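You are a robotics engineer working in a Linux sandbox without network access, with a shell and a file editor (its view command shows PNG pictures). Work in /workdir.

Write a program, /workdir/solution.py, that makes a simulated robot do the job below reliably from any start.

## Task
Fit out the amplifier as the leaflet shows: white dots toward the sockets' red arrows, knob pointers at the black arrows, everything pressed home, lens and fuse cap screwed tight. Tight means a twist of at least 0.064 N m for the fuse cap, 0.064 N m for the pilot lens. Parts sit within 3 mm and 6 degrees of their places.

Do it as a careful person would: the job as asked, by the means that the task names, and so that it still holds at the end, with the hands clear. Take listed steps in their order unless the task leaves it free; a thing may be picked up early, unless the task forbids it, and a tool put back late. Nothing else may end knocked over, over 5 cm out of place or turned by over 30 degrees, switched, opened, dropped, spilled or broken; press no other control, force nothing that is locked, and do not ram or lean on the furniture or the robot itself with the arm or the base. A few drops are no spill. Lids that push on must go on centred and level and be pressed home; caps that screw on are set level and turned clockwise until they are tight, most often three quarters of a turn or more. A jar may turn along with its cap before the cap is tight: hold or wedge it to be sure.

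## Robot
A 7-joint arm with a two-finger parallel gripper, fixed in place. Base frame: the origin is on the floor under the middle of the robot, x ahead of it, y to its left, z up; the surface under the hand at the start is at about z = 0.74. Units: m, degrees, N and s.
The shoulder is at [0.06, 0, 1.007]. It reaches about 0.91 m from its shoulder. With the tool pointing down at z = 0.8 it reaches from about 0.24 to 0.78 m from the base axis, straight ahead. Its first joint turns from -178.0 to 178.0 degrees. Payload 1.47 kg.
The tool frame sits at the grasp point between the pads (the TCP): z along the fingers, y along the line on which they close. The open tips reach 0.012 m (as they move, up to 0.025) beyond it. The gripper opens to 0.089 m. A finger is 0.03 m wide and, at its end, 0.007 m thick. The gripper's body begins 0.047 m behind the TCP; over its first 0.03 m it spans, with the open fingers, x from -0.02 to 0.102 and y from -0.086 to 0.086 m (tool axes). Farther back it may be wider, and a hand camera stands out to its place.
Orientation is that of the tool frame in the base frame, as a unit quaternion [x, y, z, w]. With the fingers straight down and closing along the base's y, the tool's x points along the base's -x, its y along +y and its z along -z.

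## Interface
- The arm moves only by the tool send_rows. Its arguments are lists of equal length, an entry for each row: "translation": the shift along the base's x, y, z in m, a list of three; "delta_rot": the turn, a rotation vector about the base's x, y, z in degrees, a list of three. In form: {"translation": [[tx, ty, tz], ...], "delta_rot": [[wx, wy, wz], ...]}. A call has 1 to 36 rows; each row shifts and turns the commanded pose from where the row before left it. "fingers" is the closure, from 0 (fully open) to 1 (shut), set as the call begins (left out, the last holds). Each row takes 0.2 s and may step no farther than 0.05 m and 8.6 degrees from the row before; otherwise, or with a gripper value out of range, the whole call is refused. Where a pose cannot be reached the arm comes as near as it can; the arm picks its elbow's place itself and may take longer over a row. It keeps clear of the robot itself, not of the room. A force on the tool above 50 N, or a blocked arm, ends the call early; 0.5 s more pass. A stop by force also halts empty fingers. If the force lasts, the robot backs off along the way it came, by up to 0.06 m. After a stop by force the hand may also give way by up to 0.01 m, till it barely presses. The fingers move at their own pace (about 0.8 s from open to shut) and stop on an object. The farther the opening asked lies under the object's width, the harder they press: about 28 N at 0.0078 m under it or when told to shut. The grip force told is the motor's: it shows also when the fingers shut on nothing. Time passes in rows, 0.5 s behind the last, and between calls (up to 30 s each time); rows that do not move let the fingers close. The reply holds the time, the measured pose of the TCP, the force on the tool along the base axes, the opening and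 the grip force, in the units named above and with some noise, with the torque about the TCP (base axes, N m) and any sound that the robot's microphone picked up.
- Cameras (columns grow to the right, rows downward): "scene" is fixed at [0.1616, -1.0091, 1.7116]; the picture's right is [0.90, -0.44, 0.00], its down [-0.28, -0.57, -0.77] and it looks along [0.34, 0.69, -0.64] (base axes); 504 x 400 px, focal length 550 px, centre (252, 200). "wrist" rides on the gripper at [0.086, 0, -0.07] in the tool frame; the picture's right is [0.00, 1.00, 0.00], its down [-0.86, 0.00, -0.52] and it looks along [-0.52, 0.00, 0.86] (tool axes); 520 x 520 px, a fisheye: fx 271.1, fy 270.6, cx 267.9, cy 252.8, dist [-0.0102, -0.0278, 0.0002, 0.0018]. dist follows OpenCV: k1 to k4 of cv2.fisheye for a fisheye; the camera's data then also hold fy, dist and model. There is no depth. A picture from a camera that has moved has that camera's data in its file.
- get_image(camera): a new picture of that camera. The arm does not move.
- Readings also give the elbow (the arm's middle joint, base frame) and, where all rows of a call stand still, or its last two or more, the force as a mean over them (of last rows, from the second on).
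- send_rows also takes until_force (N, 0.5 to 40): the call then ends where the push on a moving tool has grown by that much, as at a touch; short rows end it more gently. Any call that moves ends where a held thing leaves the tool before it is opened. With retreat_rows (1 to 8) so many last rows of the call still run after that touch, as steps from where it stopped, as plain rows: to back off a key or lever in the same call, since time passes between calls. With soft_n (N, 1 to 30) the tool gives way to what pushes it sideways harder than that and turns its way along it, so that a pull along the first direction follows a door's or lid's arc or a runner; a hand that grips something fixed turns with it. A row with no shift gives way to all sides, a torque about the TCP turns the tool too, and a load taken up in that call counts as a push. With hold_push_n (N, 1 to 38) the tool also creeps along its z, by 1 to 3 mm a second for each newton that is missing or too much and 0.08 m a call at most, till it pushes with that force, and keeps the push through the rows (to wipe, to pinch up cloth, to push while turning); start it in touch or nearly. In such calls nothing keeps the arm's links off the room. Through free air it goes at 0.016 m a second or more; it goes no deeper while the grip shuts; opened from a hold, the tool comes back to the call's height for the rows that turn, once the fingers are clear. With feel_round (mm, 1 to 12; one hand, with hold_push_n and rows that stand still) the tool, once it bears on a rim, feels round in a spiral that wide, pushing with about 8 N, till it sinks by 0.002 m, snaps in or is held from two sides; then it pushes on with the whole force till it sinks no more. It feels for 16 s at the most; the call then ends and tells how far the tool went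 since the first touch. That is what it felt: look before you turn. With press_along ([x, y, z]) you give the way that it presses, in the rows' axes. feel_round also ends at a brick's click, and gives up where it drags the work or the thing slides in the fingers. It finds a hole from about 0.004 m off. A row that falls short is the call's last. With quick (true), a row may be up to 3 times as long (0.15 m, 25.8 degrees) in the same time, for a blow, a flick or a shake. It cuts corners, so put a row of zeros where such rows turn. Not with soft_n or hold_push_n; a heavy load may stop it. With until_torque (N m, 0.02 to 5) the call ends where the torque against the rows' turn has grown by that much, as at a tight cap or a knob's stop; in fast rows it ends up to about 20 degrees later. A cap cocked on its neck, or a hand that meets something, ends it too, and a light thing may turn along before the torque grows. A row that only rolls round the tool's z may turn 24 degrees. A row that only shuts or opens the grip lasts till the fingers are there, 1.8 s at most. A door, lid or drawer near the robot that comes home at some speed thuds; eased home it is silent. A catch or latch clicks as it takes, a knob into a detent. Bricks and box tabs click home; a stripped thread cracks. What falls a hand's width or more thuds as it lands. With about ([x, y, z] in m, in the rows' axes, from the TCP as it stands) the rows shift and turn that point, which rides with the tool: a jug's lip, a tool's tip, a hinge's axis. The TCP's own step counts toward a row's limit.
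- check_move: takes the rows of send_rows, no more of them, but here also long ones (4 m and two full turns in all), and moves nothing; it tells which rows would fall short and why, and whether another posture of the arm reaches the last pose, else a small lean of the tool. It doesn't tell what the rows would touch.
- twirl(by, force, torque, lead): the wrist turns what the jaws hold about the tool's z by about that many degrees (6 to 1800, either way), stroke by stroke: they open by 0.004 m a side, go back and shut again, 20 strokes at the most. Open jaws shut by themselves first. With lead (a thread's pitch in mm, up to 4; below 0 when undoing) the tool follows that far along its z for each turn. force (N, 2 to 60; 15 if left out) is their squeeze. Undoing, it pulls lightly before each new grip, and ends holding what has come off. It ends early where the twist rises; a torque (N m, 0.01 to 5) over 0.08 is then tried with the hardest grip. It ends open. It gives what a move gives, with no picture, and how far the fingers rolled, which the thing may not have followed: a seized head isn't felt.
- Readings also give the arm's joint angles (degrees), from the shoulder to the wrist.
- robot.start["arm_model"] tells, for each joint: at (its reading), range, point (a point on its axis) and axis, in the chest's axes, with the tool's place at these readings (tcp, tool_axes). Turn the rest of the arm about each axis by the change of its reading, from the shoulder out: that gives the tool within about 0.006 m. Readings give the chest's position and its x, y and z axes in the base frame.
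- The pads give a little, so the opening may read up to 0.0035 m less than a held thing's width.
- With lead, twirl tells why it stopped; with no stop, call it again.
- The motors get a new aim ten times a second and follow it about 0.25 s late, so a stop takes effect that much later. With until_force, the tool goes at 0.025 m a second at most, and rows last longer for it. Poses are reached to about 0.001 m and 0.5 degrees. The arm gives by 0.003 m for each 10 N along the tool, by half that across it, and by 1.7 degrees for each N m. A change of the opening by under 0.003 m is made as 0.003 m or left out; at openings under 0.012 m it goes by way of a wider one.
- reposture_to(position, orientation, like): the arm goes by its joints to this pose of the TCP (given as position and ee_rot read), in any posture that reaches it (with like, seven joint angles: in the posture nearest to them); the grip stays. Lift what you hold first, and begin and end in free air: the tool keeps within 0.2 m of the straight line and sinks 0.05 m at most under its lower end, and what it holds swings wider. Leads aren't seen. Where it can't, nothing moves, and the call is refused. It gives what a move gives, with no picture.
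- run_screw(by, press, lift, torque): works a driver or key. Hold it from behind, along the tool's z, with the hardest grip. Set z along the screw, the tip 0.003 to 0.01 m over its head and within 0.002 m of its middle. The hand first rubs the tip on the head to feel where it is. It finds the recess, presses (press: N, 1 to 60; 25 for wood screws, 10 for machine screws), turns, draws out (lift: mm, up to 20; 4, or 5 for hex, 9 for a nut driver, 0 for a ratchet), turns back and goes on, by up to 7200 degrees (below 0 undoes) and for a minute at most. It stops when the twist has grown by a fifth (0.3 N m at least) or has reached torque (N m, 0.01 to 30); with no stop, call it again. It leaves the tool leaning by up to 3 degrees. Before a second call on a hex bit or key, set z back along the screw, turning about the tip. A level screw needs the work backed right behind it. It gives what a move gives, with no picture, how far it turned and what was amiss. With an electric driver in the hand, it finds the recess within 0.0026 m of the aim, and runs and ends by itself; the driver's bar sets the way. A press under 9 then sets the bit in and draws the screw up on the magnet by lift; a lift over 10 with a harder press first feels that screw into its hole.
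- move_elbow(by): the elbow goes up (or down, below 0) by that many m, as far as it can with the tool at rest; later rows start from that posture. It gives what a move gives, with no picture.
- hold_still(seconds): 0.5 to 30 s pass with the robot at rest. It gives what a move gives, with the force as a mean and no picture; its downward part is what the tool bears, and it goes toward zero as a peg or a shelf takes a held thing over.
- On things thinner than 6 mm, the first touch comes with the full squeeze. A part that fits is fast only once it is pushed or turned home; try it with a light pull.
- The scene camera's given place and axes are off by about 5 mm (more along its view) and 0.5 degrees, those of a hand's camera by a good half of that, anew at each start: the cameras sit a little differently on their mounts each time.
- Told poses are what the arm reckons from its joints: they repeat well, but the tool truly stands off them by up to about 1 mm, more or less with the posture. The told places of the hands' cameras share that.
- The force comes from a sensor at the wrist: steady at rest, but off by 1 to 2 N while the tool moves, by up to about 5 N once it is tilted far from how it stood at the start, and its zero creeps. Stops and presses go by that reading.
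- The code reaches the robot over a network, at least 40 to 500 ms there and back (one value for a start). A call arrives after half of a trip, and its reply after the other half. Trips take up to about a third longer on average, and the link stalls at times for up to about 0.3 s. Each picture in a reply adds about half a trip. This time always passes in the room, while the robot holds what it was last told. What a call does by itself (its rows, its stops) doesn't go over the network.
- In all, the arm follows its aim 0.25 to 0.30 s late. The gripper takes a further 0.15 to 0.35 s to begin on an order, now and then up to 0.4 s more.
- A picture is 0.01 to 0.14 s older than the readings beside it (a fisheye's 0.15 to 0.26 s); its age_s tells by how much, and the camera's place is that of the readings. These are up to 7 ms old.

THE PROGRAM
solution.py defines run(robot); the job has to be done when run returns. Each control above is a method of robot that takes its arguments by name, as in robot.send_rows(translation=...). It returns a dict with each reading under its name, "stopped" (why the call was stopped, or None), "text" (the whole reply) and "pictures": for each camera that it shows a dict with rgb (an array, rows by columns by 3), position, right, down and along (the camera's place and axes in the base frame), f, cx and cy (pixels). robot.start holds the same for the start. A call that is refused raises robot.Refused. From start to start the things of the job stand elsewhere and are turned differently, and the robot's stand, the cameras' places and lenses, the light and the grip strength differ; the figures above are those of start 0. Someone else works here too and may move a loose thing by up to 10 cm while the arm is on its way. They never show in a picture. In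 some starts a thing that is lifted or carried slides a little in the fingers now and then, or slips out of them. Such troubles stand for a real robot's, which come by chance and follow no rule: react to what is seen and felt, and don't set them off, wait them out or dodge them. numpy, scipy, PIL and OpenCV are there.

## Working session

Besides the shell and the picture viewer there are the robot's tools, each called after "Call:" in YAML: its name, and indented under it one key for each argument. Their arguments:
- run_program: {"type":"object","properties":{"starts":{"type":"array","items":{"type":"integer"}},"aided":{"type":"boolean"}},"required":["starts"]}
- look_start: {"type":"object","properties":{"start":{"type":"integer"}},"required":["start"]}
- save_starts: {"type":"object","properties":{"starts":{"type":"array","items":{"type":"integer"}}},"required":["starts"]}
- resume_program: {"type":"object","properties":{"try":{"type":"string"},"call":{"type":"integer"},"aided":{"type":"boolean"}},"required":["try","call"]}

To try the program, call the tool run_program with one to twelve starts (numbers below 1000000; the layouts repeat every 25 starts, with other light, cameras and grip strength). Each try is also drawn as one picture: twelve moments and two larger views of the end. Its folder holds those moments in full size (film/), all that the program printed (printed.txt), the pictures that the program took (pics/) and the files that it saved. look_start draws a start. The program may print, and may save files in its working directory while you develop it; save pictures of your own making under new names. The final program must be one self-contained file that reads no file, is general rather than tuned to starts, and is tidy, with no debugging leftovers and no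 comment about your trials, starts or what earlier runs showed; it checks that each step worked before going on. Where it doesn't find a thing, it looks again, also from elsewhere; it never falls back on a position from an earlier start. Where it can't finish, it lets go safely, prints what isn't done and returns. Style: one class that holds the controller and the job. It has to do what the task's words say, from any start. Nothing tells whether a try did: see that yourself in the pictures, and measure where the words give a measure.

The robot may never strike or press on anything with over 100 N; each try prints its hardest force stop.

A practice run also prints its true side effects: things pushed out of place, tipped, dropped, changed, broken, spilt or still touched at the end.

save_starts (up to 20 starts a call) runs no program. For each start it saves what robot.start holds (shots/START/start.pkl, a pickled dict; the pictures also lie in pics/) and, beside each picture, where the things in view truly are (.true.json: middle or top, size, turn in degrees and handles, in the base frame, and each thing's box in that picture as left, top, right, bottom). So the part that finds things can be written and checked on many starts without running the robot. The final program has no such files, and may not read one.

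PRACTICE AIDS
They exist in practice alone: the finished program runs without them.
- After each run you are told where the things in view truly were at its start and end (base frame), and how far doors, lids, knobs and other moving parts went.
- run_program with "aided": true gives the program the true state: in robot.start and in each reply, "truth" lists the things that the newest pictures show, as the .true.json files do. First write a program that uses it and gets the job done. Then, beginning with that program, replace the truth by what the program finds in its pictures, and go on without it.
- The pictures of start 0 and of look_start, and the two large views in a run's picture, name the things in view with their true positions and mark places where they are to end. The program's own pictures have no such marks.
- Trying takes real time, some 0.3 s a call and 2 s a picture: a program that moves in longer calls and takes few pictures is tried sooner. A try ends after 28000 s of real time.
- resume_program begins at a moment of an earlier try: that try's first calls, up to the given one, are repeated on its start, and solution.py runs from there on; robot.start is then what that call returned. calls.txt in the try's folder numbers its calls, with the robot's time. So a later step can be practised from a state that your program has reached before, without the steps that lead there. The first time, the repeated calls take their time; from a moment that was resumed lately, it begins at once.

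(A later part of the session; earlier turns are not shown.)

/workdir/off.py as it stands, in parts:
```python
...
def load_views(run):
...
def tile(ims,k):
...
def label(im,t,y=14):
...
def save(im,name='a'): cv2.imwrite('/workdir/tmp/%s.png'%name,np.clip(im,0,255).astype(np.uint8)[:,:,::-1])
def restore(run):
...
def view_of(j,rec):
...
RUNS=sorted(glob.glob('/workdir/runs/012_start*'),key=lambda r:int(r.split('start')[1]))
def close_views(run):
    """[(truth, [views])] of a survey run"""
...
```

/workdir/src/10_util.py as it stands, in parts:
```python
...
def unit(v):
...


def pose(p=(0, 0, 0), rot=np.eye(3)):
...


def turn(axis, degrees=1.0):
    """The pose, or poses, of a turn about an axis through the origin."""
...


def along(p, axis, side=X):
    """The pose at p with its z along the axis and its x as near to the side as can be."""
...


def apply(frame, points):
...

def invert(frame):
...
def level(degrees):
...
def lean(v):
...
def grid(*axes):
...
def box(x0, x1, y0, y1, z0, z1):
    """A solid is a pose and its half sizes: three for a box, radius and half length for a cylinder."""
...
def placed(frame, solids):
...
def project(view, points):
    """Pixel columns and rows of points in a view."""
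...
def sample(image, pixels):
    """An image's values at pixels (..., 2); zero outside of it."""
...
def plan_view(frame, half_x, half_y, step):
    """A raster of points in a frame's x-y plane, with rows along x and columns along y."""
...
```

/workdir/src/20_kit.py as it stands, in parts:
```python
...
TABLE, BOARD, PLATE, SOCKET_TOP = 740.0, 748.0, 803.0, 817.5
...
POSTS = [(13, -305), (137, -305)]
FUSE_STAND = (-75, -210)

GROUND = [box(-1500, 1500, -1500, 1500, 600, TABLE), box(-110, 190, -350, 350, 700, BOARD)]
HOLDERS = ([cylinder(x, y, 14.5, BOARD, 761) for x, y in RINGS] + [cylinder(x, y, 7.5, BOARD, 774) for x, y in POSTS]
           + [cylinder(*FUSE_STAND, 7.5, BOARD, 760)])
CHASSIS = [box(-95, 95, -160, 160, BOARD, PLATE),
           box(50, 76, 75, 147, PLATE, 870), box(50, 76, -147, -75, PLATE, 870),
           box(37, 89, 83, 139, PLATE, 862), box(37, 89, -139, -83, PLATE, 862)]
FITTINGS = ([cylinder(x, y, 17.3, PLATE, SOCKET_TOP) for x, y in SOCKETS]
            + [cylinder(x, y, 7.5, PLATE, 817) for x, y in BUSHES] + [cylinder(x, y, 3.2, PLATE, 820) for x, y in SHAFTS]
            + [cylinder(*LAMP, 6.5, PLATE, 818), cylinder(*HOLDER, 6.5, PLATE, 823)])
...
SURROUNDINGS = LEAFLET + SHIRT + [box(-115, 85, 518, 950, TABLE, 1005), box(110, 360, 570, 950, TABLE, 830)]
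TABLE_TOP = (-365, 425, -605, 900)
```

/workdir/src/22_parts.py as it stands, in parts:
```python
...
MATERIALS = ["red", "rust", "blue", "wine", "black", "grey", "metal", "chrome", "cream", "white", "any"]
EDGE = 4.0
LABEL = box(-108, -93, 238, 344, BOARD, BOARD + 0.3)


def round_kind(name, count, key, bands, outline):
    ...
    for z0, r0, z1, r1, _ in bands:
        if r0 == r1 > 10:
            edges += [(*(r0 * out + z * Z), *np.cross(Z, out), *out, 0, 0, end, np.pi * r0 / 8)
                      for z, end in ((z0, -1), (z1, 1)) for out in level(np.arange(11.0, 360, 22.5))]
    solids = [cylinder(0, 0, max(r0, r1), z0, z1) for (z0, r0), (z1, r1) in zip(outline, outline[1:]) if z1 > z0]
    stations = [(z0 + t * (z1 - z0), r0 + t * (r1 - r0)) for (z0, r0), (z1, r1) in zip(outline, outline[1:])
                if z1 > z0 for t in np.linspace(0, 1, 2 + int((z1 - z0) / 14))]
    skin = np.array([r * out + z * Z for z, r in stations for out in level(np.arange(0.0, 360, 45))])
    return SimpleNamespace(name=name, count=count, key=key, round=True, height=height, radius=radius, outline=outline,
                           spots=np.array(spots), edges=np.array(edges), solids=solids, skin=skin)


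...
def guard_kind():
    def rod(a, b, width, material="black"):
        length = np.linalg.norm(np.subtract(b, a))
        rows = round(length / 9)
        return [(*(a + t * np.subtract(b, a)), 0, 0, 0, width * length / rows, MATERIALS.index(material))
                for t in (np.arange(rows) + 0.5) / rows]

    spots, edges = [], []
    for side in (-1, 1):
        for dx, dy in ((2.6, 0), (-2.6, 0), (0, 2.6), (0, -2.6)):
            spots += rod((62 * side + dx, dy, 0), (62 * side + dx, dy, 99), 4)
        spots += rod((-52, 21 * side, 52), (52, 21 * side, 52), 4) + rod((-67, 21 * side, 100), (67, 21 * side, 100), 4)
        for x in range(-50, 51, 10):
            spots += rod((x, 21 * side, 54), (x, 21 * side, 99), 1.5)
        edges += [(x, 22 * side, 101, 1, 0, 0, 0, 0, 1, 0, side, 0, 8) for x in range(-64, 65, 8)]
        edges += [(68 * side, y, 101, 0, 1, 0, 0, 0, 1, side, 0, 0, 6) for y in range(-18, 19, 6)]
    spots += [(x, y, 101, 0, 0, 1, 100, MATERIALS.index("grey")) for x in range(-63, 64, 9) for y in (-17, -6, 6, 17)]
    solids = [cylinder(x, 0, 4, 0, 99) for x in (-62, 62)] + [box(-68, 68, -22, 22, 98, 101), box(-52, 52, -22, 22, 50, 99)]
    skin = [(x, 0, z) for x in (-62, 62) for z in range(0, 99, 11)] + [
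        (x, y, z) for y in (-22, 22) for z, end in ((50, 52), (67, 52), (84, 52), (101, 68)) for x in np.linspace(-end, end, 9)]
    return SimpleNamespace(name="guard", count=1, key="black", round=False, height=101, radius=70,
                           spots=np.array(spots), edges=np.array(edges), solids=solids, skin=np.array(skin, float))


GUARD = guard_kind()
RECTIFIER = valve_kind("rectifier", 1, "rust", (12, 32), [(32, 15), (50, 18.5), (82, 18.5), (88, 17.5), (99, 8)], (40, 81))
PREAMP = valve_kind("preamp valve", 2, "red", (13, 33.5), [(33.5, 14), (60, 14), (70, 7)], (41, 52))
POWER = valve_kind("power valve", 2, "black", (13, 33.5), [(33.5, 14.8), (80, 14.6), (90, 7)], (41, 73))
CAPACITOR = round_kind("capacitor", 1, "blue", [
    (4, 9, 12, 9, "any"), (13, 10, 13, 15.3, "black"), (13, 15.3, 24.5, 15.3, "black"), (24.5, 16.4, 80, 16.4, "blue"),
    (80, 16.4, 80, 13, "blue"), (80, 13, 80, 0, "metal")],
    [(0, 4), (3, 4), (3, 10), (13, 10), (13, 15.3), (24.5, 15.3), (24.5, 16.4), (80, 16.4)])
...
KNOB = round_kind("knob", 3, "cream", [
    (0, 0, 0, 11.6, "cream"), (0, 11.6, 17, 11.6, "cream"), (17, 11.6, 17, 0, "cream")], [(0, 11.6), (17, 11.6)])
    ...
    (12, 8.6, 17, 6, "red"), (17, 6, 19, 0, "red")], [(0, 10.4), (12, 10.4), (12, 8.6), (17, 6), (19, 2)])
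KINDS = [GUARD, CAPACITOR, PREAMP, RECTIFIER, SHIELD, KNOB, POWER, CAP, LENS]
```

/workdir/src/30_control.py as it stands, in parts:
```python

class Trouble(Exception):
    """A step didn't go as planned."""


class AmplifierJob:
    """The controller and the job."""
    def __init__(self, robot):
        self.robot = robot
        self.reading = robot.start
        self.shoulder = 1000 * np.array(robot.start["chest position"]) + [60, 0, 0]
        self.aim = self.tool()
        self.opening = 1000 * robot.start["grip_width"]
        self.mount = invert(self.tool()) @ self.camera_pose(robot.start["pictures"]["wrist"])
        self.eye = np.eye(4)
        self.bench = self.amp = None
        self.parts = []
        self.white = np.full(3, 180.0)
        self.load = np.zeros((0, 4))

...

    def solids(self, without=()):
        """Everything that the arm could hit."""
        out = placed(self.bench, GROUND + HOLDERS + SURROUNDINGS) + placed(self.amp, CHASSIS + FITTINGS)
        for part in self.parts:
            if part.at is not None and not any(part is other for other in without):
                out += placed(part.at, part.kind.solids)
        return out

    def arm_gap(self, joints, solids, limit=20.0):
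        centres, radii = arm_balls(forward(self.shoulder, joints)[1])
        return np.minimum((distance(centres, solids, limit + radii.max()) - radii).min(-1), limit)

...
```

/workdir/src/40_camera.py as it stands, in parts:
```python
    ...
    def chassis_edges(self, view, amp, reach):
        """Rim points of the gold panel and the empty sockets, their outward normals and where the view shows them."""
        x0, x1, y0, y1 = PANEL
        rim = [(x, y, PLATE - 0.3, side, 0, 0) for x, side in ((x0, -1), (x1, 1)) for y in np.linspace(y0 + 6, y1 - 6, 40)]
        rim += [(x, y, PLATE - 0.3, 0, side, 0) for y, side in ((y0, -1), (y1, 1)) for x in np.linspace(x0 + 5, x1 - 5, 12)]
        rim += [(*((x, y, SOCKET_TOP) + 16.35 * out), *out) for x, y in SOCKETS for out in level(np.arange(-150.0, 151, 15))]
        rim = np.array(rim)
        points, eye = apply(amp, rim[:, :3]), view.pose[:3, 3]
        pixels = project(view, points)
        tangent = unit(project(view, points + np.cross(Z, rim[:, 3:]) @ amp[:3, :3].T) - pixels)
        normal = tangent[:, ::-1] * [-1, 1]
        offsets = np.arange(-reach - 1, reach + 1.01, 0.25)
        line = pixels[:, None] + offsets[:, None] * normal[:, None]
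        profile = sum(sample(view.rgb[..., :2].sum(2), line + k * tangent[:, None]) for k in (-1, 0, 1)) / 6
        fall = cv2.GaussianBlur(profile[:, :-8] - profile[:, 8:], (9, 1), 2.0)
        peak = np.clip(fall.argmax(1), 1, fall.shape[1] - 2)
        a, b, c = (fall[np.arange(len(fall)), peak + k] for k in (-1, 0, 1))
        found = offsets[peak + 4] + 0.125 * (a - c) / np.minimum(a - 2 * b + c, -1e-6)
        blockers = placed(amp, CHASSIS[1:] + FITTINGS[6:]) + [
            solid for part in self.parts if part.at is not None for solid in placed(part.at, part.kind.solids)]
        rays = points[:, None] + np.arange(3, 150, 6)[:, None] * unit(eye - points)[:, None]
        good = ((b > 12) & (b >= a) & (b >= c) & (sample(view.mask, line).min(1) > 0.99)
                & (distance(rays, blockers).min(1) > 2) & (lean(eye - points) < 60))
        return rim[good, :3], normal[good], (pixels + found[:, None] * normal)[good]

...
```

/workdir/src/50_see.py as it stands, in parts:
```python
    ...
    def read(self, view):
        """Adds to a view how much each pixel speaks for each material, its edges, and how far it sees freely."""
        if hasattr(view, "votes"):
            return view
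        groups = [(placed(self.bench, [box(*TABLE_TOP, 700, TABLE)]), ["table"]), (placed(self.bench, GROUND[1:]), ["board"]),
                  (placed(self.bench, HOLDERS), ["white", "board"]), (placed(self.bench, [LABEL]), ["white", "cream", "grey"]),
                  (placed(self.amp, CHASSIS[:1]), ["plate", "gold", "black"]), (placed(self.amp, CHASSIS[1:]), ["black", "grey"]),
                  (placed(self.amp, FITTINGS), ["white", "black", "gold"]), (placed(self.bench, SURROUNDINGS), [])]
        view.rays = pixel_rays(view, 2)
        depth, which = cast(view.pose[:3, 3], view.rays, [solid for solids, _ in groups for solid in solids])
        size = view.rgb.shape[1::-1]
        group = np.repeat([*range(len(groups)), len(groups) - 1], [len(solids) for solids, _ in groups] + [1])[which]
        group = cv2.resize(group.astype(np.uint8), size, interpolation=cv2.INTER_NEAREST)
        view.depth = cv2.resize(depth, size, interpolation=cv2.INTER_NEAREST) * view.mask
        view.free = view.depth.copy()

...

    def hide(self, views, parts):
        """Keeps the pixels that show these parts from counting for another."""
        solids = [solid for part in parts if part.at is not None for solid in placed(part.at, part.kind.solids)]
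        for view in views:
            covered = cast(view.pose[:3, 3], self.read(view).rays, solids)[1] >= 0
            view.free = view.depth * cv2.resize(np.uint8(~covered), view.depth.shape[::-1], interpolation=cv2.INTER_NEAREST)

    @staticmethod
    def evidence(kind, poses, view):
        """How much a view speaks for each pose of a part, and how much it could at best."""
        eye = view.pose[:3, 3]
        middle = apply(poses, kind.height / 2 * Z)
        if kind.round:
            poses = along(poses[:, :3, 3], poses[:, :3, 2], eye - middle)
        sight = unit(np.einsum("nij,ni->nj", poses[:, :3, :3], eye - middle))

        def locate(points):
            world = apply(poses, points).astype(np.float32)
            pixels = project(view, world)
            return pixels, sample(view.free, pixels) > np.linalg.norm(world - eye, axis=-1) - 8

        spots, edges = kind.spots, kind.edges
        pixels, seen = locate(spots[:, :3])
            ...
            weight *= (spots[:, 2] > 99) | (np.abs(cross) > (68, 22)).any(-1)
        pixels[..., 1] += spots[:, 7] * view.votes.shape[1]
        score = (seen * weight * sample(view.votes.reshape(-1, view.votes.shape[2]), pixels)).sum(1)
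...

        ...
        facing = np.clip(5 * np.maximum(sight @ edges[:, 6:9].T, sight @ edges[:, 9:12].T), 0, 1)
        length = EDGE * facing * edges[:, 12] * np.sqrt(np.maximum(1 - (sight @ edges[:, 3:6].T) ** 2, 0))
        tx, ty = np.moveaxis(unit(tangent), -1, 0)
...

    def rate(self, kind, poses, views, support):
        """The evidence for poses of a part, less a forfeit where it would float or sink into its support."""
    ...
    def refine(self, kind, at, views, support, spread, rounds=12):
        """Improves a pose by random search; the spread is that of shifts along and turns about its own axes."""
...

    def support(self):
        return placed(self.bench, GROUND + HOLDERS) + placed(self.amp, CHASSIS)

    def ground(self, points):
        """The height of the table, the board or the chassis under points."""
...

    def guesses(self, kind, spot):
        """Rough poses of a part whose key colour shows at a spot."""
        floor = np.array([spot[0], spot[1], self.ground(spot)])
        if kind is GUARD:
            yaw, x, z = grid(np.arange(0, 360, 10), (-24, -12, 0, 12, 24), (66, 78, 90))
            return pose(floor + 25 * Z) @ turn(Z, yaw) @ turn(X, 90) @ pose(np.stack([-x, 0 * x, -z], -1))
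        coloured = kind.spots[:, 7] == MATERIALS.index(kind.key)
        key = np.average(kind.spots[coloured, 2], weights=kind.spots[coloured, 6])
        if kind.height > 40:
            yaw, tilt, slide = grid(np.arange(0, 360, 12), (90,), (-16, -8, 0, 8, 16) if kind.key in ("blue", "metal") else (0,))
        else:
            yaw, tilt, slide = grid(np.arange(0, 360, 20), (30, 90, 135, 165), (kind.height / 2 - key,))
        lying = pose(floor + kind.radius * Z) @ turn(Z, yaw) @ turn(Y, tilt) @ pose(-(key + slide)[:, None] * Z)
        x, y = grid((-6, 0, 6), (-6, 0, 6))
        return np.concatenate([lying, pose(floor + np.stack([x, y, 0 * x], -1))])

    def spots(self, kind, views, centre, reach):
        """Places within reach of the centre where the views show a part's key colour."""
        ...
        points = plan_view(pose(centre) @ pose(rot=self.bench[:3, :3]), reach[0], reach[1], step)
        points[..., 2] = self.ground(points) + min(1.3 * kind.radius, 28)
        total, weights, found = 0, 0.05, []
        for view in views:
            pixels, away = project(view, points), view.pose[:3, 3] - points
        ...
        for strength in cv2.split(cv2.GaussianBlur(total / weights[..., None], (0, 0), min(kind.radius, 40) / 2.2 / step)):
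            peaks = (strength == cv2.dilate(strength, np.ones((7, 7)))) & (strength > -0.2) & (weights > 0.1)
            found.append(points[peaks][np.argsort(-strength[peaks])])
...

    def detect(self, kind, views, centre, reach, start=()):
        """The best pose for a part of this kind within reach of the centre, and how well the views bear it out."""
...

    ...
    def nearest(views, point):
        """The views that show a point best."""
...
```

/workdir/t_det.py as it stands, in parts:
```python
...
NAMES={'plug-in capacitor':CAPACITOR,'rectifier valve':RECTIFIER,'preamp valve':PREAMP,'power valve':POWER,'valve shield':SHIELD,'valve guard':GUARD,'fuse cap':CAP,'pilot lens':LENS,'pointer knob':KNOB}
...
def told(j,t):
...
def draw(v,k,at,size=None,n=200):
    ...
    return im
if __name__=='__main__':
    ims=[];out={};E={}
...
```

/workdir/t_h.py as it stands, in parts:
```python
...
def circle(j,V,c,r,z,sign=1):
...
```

```bash
cd /workdir
python3 - <<'E'
s=open('src/50_see.py').read()
a=s.index('    def support(self):');b=s.index('    def ground(')
s=s[:a]+'''    def support(self, part):
        """What a part could rest on."""
        others = [solid for other in self.parts if other is not part and other.at is not None
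                  for solid in placed(other.at, other.kind.solids)]
        return placed(self.bench, GROUND + HOLDERS) + placed(self.amp, CHASSIS + FITTINGS) + others

'''+s[b:]
a=s.index('    def guesses(');b=s.index('    def spots(')
s=s[:a]+'''    def guesses(self, kind, spot):
        """Rough poses of a part whose key colour shows at a spot."""
        floor = np.array([spot[0], spot[1], self.ground(spot)])
        if kind is GUARD:
            yaw, x, z = grid(np.arange(0, 360, 10), (-24, -12, 0, 12, 24), (66, 78, 90))
            return pose(floor + 25 * Z) @ turn(Z, yaw) @ turn(X, 90) @ pose(np.stack([-x, 0 * x, -z], -1))
        coloured = kind.spots[:, 7] == MATERIALS.index(kind.key)
        key = np.average(kind.spots[coloured, 2], weights=kind.spots[coloured, 6])
        if kind.height > 40:
            yaw, tilt, slide = grid(np.arange(0, 360, 12), (90,), (-16, -8, 0, 8, 16) if kind.key in ("blue", "metal") else (0,))
        else:
            yaw, tilt, slide = grid(np.arange(0, 360, 20), (30, 90, 135, 165)[:1 if kind is KNOB else 4], (kind.height / 2 - key,))
        lying = pose(floor + kind.radius * Z) @ turn(Z, yaw) @ turn(Y, tilt) @ pose(-(key + slide)[:, None] * Z)
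        x, y = grid((-6, 0, 6), (-6, 0, 6))
        return np.concatenate([lying, pose(floor + np.stack([x, y, 0 * x], -1))])

'''+s[b:]
a=s.index('    def detect(');b=s.index('    @staticmethod\n    def nearest')
s=s[:a]+'''    def detect(self, part, views, centre, reach):
        """The best pose for a part within reach of the centre, and how well the views bear it out."""
        kind, support, rough = part.kind, self.support(part), []
        self.hide(views, part)
        likely = [part.at] * (part.at is not None) + [self.bench @ GUARD_STAND] * (kind is GUARD)
        for poses in [self.guesses(kind, spot) for spot in self.spots(kind, views, centre, reach)] + [at[None] for at in likely]:
            near = self.nearest(views, middle(kind, poses[0]))
            scores = self.rate(kind, poses, near, None) + 0.2 * (len(poses) == 1)
            for _ in range(3):
                index = scores.argmax()
                rough.append((scores[index], poses[index], near))
                scores[poses[:, :3, 2] @ poses[index, :3, 2] > 0.75] = -9
        rough.sort(key=lambda guess: -guess[0])
        spread = [3, 3, 6 if kind.height > 40 else 3] + [8, 8, 12 * (kind is GUARD)]
        fits = [(*self.refine(kind, at, near, support, spread, 8), near) for score, at, near in rough[:12] if score > -1]
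        fits.sort(key=lambda fit: -fit[0])
        return max((self.polish(kind, at, near, support) for _, at, near in fits[:2]), key=lambda fit: fit[0], default=(0, None))

    def polish(self, kind, at, views, support):
        """The best pose near a rough one; a part that seems to stand is taken to stand straight."""
        for size in (2.0, 1.0):
            score, at = self.refine(kind, at, views, support, size * np.array([1, 1, 1, 3, 3, 3 * (kind is GUARD)]), 14)
        if lean(at[:3, 2]) < 40:
            foot = middle(kind, at) * [1, 1, 0]
            foot[2] = self.ground(foot) + (kind in VALVES)
            plumb = self.refine(kind, along(foot, Z, at[:3, 0]), views, support, [1.5, 1.5, 0, 0, 0, 3 * (kind is GUARD)])
            if plumb[0] > score - 0.07:
                return plumb
        return score, at

'''+s[b:]
s=s.replace('''    def hide(self, views, parts):
        """Keeps the pixels that show these parts from counting for another."""
        solids = [solid for part in parts if part.at is not None for solid in placed(part.at, part.kind.solids)]
''','''    def hide(self, views, part):
        """Keeps the pixels that show other parts from counting for this one."""
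        solids = self.part_solids(part)
''')
s=s.replace('''        others = [solid for other in self.parts if other is not part and other.at is not None
                  for solid in placed(other.at, other.kind.solids)]
        return placed(self.bench, GROUND + HOLDERS) + placed(self.amp, CHASSIS + FITTINGS) + others
''','''        return placed(self.bench, GROUND + HOLDERS) + placed(self.amp, CHASSIS + FITTINGS) + self.part_solids(part)
''')
s=s.replace('''        middle = apply(poses, kind.height / 2 * Z)
        if kind.round:
            poses = along(poses[:, :3, 3], poses[:, :3, 2], eye - middle)
        sight = unit(np.einsum("nij,ni->nj", poses[:, :3, :3], eye - middle))''','''        if kind.round:
            poses = along(poses[:, :3, 3], poses[:, :3, 2], eye - middle(kind, poses))
        sight = unit(np.einsum("nij,ni->nj", poses[:, :3, :3], eye - middle(kind, poses)))''')
s=s.replace('length = EDGE * facing','length = 4 * facing')
open('src/50_see.py','w').write(s)

s=open('src/22_parts.py').read()
s=s.replace('EDGE = 4.0\n','')
s=s.replace('KINDS = [','VALVES = [RECTIFIER, CAPACITOR, PREAMP, POWER]\nKINDS = [')
s+='''

def middle(kind, at):
    return apply(at, kind.height / 2 * Z)
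'''
s=s.replace('SimpleNamespace(name=name','Kind(name=name').replace('SimpleNamespace(name="guard"','Kind(name="guard"').replace('Kind(','SimpleNamespace(')
open('src/22_parts.py','w').write(s)

s=open('src/20_kit.py').read()
s=s.replace('FUSE_STAND =','GUARD_STAND = pose((75, -305, BOARD))\nFUSE_STAND =')
open('src/20_kit.py','w').write(s)

s=open('src/30_control.py').read()
s=s.replace('''

class Trouble(Exception):
    """A step didn't go as planned."""
''','').replace('Trouble','RuntimeError')
a=s.index('    def solids(');b=s.index('    def arm_gap')
s=s[:a]+'''    def part_solids(self, without=None):
        return [solid for part in self.parts if part.at is not None and part is not without
                for solid in placed(part.at, part.kind.solids)]

    def solids(self, without=None):
        """Everything that the arm could hit."""
        fixed = placed(self.bench, GROUND + HOLDERS + SURROUNDINGS) + placed(self.amp, CHASSIS + FITTINGS)
        return fixed + self.part_solids(without)

'''+s[b:]
s=s.replace('self.parts = []','self.parts = [SimpleNamespace(kind=kind, at=None, fitted=False) for kind in KINDS for _ in range(kind.count)]')
open('src/30_control.py','w').write(s)
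s=open('src/40_camera.py').read().replace('Trouble','RuntimeError')
s=s.replace('''FITTINGS[6:]) + [
            solid for part in self.parts if part.at is not None for solid in placed(part.at, part.kind.solids)]''','FITTINGS[6:]) + self.part_solids()')
open('src/40_camera.py','w').write(s)
E
sed -i 's/ + (kind in VALVES)/ + kind.keyed/' src/50_see.py
sed -i 's/round=True, height/round=True, keyed=outline[0][1] < 5, height/; s/round=False, height/round=False, keyed=False, height/; /^VALVES = /d' src/22_parts.py
cat > t_sur.py <<'E'
from t_det import *
def truths(j,V):
    T={}
    for v in V:
        for t in v.truth or []:
            if t['name'] in NAMES: T[(t['name'],tuple(np.round(np.array(t['centre'])/.003)))]=t
    return list(T.values())
def compare(j,T,tol=4):
    o=[]
    for p in j.parts:
        if p.at is None: o.append(p.kind.name+' NONE');continue
        c=[t for t in T if NAMES[t['name']] is p.kind]
        if not c: continue
        t=min(c,key=lambda t:np.linalg.norm(told(j,t)-middle(p.kind,p.at)));e=np.linalg.norm(told(j,t)-middle(p.kind,p.at));tl=lean(p.at[:3,2])
        if e>tol or abs(tl-t['tilt'])>8 or p.q<.35: o.append('%s e%.0f t%.0f/%d q%.2f'%(p.kind.name[:5],e,tl,t['tilt'],p.q))
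    return o
def plan_image(j,V):
    P=plan_view(j.bench@pose((20,0,755)),290,540,1.);tot=0;W=1e-9
    for v in V:
        px=project(v,P);a=v.pose[:3,3]-P;d=np.linalg.norm(a,axis=-1);w=(sample(v.depth,px)>d-70)*(a[...,2]/d)**30+1e-12
        tot=tot+w[...,None]*sample(v.rgb,px);W=W+w
    im=label(tot/W[...,None],'')
    for p in j.parts:
        if p.at is None: continue
        for q in apply(invert(j.bench)@p.at,p.kind.skin): cv2.circle(im,(int(q[1]+540),int(q[0]+270)),0,(0,255,0),-1)
        q=apply(invert(j.bench)@p.at,0*Z);cv2.putText(im,p.kind.name[:3],(int(q[1]+540),int(q[0]+270)),0,.4,(255,0,255))
    return im
if __name__=='__main__':
  ims=[]
  for r in RUNS:
    s=r.split('start')[1]
    if sys.argv[1]!='a' and s not in sys.argv[1].split(','): continue
    j=restore(r);V=[view_of(j,x) for x in load_views(r)[5:11]];t0=time.time()
    for p in j.parts: p.q,p.at=j.detect(p,V,apply(j.bench,(20,0,0)),(330,560))
    print(s,'%.0fs'%(time.time()-t0),compare(j,truths(j,V)),flush=True);ims.append(plan_image(j,V))
    pickle.dump([p.at for p in j.parts],open(f'tmp/sur{s}.pkl','wb'))
  save(tile(ims[:4],2))
E
python3 t_sur.py 0,1,2,3,4,7 & python3 t_sur.py 9,10,13,14,15,18; wait
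```

```text
9 13s ['guard e4 t6/0 q0.71', 'lens e1 t153/166 q0.49']
0 13s ['lens e4 t0/27 q0.71']
10 13s ['guard e5 t6/0 q0.63', 'pream e12 t2/0 q0.66', 'fuse  e474 t154/0 q0.54', 'lens e4 t0/27 q0.64']
1 13s ['guard e5 t6/0 q0.62', 'shiel e2 t99/80 q0.61', 'shiel e2 t99/80 q0.51', 'knob e264 t46/0 q0.53']
13 13s ['shiel e7 t91/90 q0.68', 'knob e314 t44/0 q0.55']
2 13s ['guard e5 t6/0 q0.61', 'knob e5 t0/32 q0.62', 'lens e926 t45/139 q0.51']
14 13s ['guard e15 t86/87 q0.56', 'shiel e2 t81/100 q0.33', 'power e4 t6/0 q0.75']
3 12s ['guard e4 t6/0 q0.64', 'shiel e8 t91/90 q0.37']
15 13s ['guard e5 t6/0 q0.67', 'knob e200 t46/0 q0.54']
4 13s ['guard e5 t7/0 q0.61', 'knob e245 t14/0 q0.53']
18 13s []
7 13s ['guard e5 t6/0 q0.69', 'knob e236 t46/0 q0.53']
```

```bash
cd /workdir && cat > t_show.py <<'E'
from t_sur import *
ims=[]
for s in sys.argv[1].split(','):
    r=f'runs/012_start{s}';j=restore(r);V=[j.read(view_of(j,x)) for x in load_views(r)[5:11]]
    for p,at in zip(j.parts,pickle.load(open(f'tmp/sur{s}.pkl','rb'))): p.at=at
    ims.append(label(plan_image(j,V)[40:,60:-60],s))
save(tile(ims,2))
E
python3 t_show.py 1,2,10,13
```

```text
(no output)
```

View /workdir/tmp/a.png

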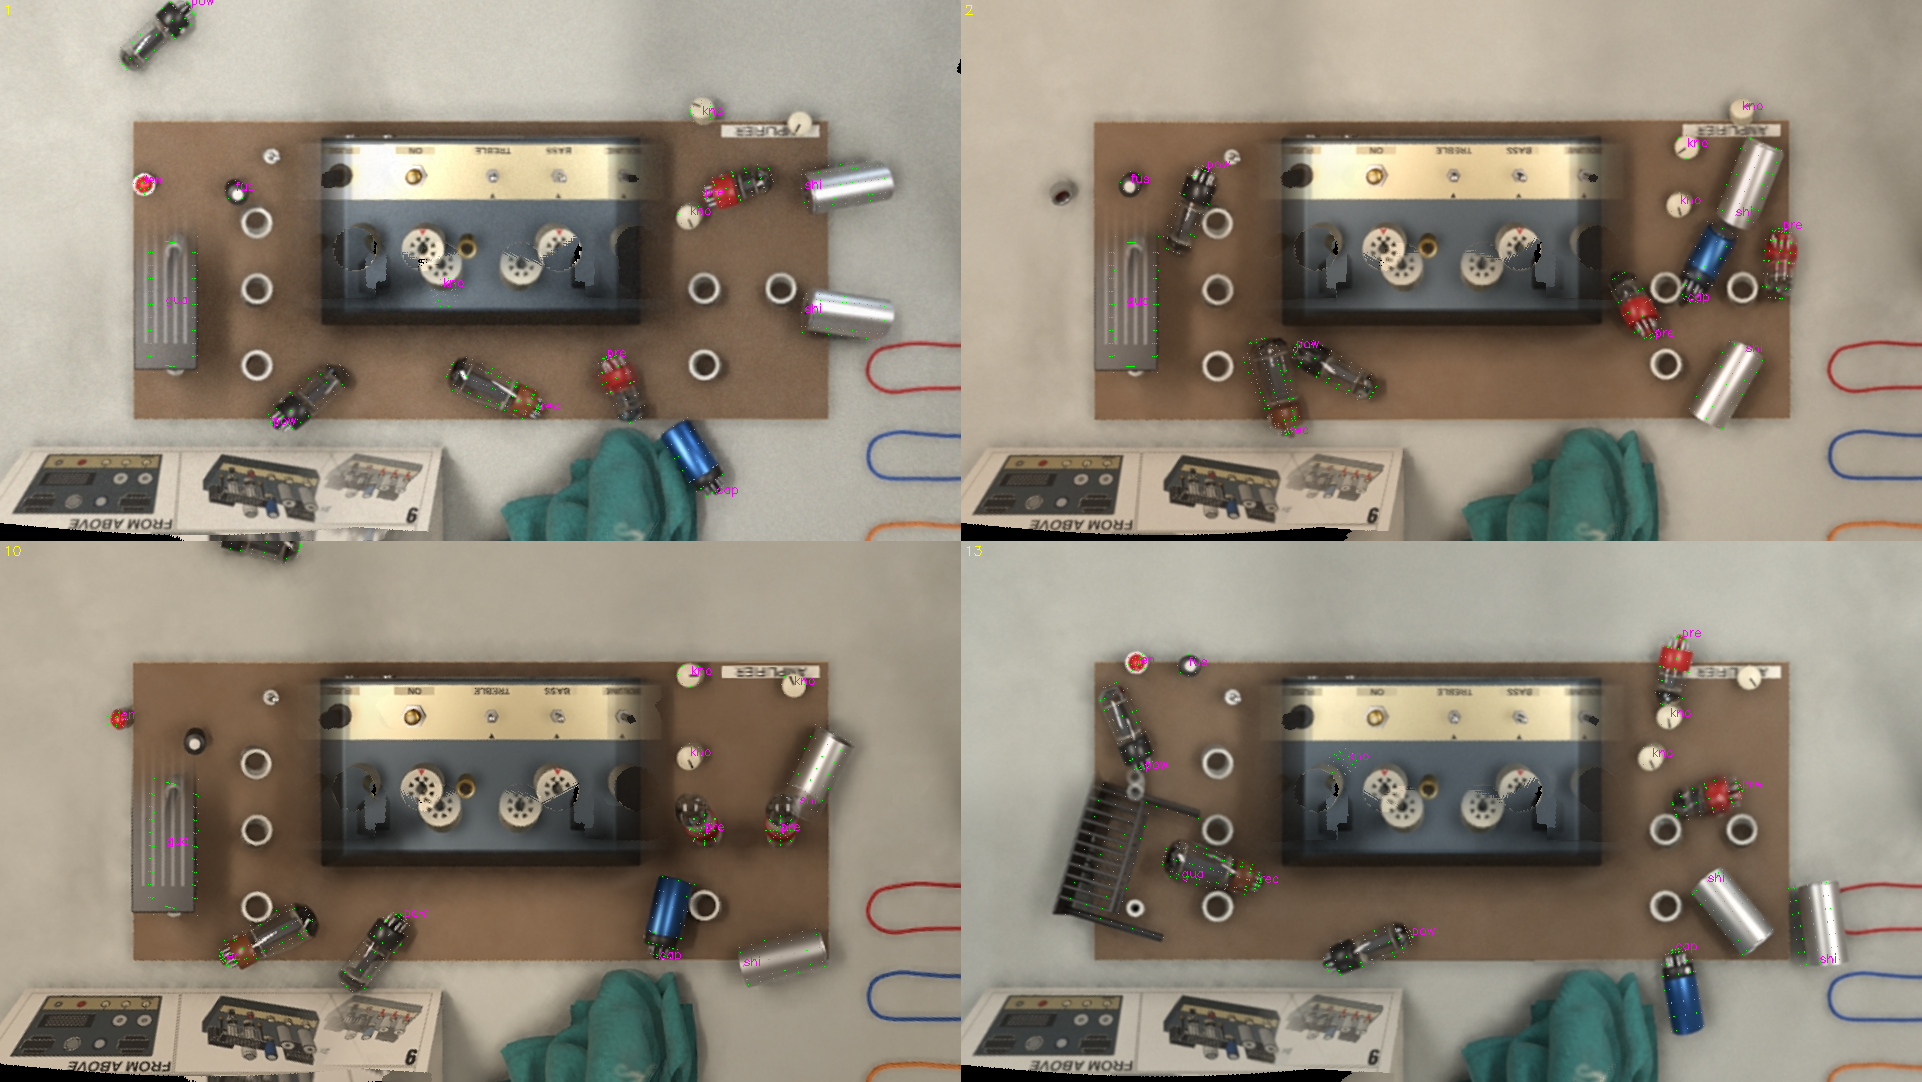

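```bash
cd /workdir && python3 - <<'E'
s=open('src/50_see.py').read()
s=s.replace('''(placed(self.bench, [LABEL]), ["white", "cream", "grey"]),
''','''(placed(self.bench, [LABEL]), ["white", "cream", "grey"]),
                  (placed(self.bench, [LEADS]), ["table", "red", "wine", "blue", "rust", "black", "grey"]),
''')
s=s.replace('''        points[..., 2] = self.ground(points) + min(1.3 * kind.radius, 28)
''','''        points[..., 2] = self.ground(points) + min(1.3 * kind.radius, 28)
        beside = (points[..., 2] < PLATE) | (max(reach) < 100)
''').replace('''(strength > -0.2) & (weights > 0.1)''','''(strength > -0.2) & (weights > 0.1) & beside''')
s=s.replace('''        if lean(at[:3, 2]) < 40:
            foot''','''        stand = self.bench @ GUARD_STAND
        if kind is GUARD and np.linalg.norm(middle(kind, at) - middle(kind, stand)) < 12 and lean(at[:3, 2]) < 20:
            return score, stand
        if kind.round and lean(at[:3, 2]) < 40:
            foot''').replace('[1.5, 1.5, 0, 0, 0, 3 * (kind is GUARD)]','[1.5, 1.5, 0, 0, 0, 0]')
s=s.replace('''            if plumb[0] > score - 0.07:
''','''            rim = self.ground(plumb[1][:3, 3] + 2 * level(np.arange(0.0, 360, 45)))
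            if plumb[0] > score - 0.07 and np.ptp(rim) < 1 and rim[0] + kind.keyed == foot[2] >= self.ground(
                    plumb[1][:3, 3] + (kind.radius - 1) * level(np.arange(0.0, 360, 45))).max():
''')
open('src/50_see.py','w').write(s)
s=open('src/22_parts.py').read()
s=s.replace('LABEL = box(-108, -93, 238, 344, BOARD, BOARD + 0.3)\n','')
open('src/22_parts.py','w').write(s)
s=open('src/20_kit.py').read()
s=s.replace('TABLE_TOP =','LABEL = box(-108, -93, 238, 344, BOARD, BOARD + 0.3)\nLEADS = box(105, 420, 392, 640, TABLE, TABLE + 4)\nTABLE_TOP =')
open('src/20_kit.py','w').write(s)
s=open('src/50_see.py').read()
s=s.replace('''            rim = self.ground(plumb[1][:3, 3] + 2 * level(np.arange(0.0, 360, 45)))
            if plumb[0] > score - 0.07 and np.ptp(rim) < 1 and rim[0] + kind.keyed == foot[2] >= self.ground(
                    plumb[1][:3, 3] + (kind.radius - 1) * level(np.arange(0.0, 360, 45))).max():
''','''            rim = self.ground(plumb[1][:3, 3] + (kind.radius - 2) * level(np.arange(0.0, 360, 45)))
            if plumb[0] > score - 0.07 and rim.max() < foot[2] + 1:
''')
open('src/50_see.py','w').write(s)
E
python3 t_sur.py 0,1,2,3,4,7 & python3 t_sur.py 9,10,13,14,15,18; wait
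```

```text
0 14s ['recti e11 t65/86 q0.68', 'lens e4 t0/27 q0.71']
9 14s []
1 14s ['shiel e2 t99/80 q0.61', 'shiel e2 t99/80 q0.52']
10 14s ['pream e12 t2/0 q0.66', 'fuse  e474 t154/0 q0.54', 'lens e4 t0/27 q0.64']
2 13s ['knob e5 t0/32 q0.62', 'lens e545 t91/139 q0.61']
13 14s ['shiel e7 t92/90 q0.59']
3 13s ['shiel e9 t90/90 q0.37']
14 15s ['guard e15 t86/87 q0.56', 'shiel e2 t81/100 q0.35', 'power e4 t6/0 q0.75']
4 15s ['knob e1 t0/0 q0.34']
15 14s []
7 13s []
18 13s []
```

```bash
cd /workdir && cat > t_dbg.py <<'E'
from t_sur import *
ims=[]
for s,idx in ((10,-2),(2,-1),(4,9),(0,4),(14,0)):
    r=f'runs/012_start{s}';j=restore(r);V=[j.read(view_of(j,x)) for x in load_views(r)[5:11]]
    for p,at in zip(j.parts,pickle.load(open(f'tmp/sur{s}.pkl','rb'))): p.at=at
    p=j.parts[idx];k=p.kind;T=[t for t in truths(j,V) if NAMES[t['name']] is k];t=min(T,key=lambda t:np.linalg.norm(told(j,t)-middle(k,p.at)));c=told(j,t)
    j.hide(V,p);S=j.spots(k,V,apply(j.bench,(20,0,0)),(330,560));d=np.linalg.norm((S-c)[:,:2],axis=1)
    for v in j.nearest(V,middle(k,p.at))[:2]: ims.append(label(draw(v,k,p.at,n=180),s))
    old=p.at;p.at=None;q,at=j.detect(p,V,c,(20,20));print(s,k.name,'spot rank',d.argmin(),len(d),d.min().round(),'local q%.2f'%q,middle(k,at)-c,lean(at[:3,2]).round(),'false at',apply(invert(j.bench),middle(k,old)))
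    for v in j.nearest(V,c)[:2]: ims.append(label(draw(v,k,at,n=180),'true'))
save(tile(ims,8))
E
python3 t_dbg.py
```

```text
10 fuse cap spot rank 9 17 1.0 local q0.53 [ 0.2 -0.5 -0. ] 0.0 false at [338.7  10.8 755.4]
2 lens spot rank 11 17 6.0 local q0.49 [ 1.9 -0.3 -0.9] 138.0 false at [337.9  10.1 750.4]
4 knob spot rank 0 23 8.0 local q0.34 [0.2 0.2 0.5] 0.0 false at [-95.8 267.1 756.5]
0 rectifier spot rank 0 9 27.0 local q0.76 [ 1.  -0.8 11.7] 64.0 false at [133.2  81.4 776.9]
14 guard spot rank 1 4 31.0 local q0.56 [ -3.1   1.1 -14.7] 86.0 false at [ 112.  -278.   774.3]
```

View /workdir/tmp/a.png

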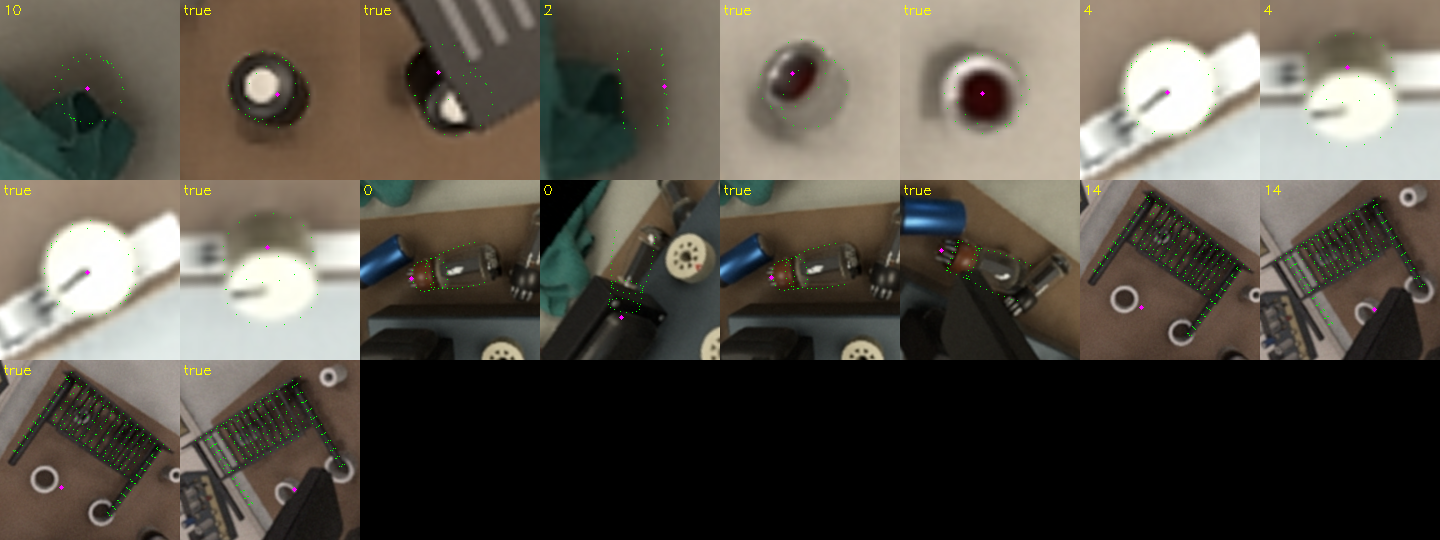

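```bash
cd /workdir && cat > t_dot.py <<'E'
from t_sur import *
F=pickle.load(open('tmp/truefits.pkl','rb'));ims=[];ks=[]
for r in RUNS:
    s=r.split('start')[1];j,C=close_views(r)
    for i,(t,V) in enumerate(C):
        k=NAMES[t['name']];at=F[(s,i)]
        if k is KNOB and t['tilt']<3 and len(ks)<12:
            ks.append(label(sample(V[0].rgb,project(V[0],plan_view(pose(at[:3,3]+17*Z),15,15,.25))),t['turn'] if 'turn' in t else t.get('yaw')))
        if not k.keyed: continue
        for v in V:
            a=along(at[:3,3],at[:3,2],v.pose[:3,3]-at[:3,3]);z,ang=np.meshgrid(np.arange(42,4,-.33),np.arange(-90,90,1.2),indexing='ij')
            P=apply(a,15.3*level(ang)+z[...,None]*Z);im=sample(v.rgb,project(v,P))
            w=im[25:90,20:-20].min(2)
            if w.max()>.62*np.median(v.rgb.min(2)[200:300])+40: ims.append(label(im,k.name[:3]+s))
print(t.keys())
save(np.vstack([tile(ims[:50],10),np.pad(tile(ks,12),((0,0),(0,1500-12*121),(0,0)))]))
E
python3 t_dot.py
```

```text
dict_keys(['name', 'centre', 'size', 'yaw', 'tilt', 'foot_top_z'])
```

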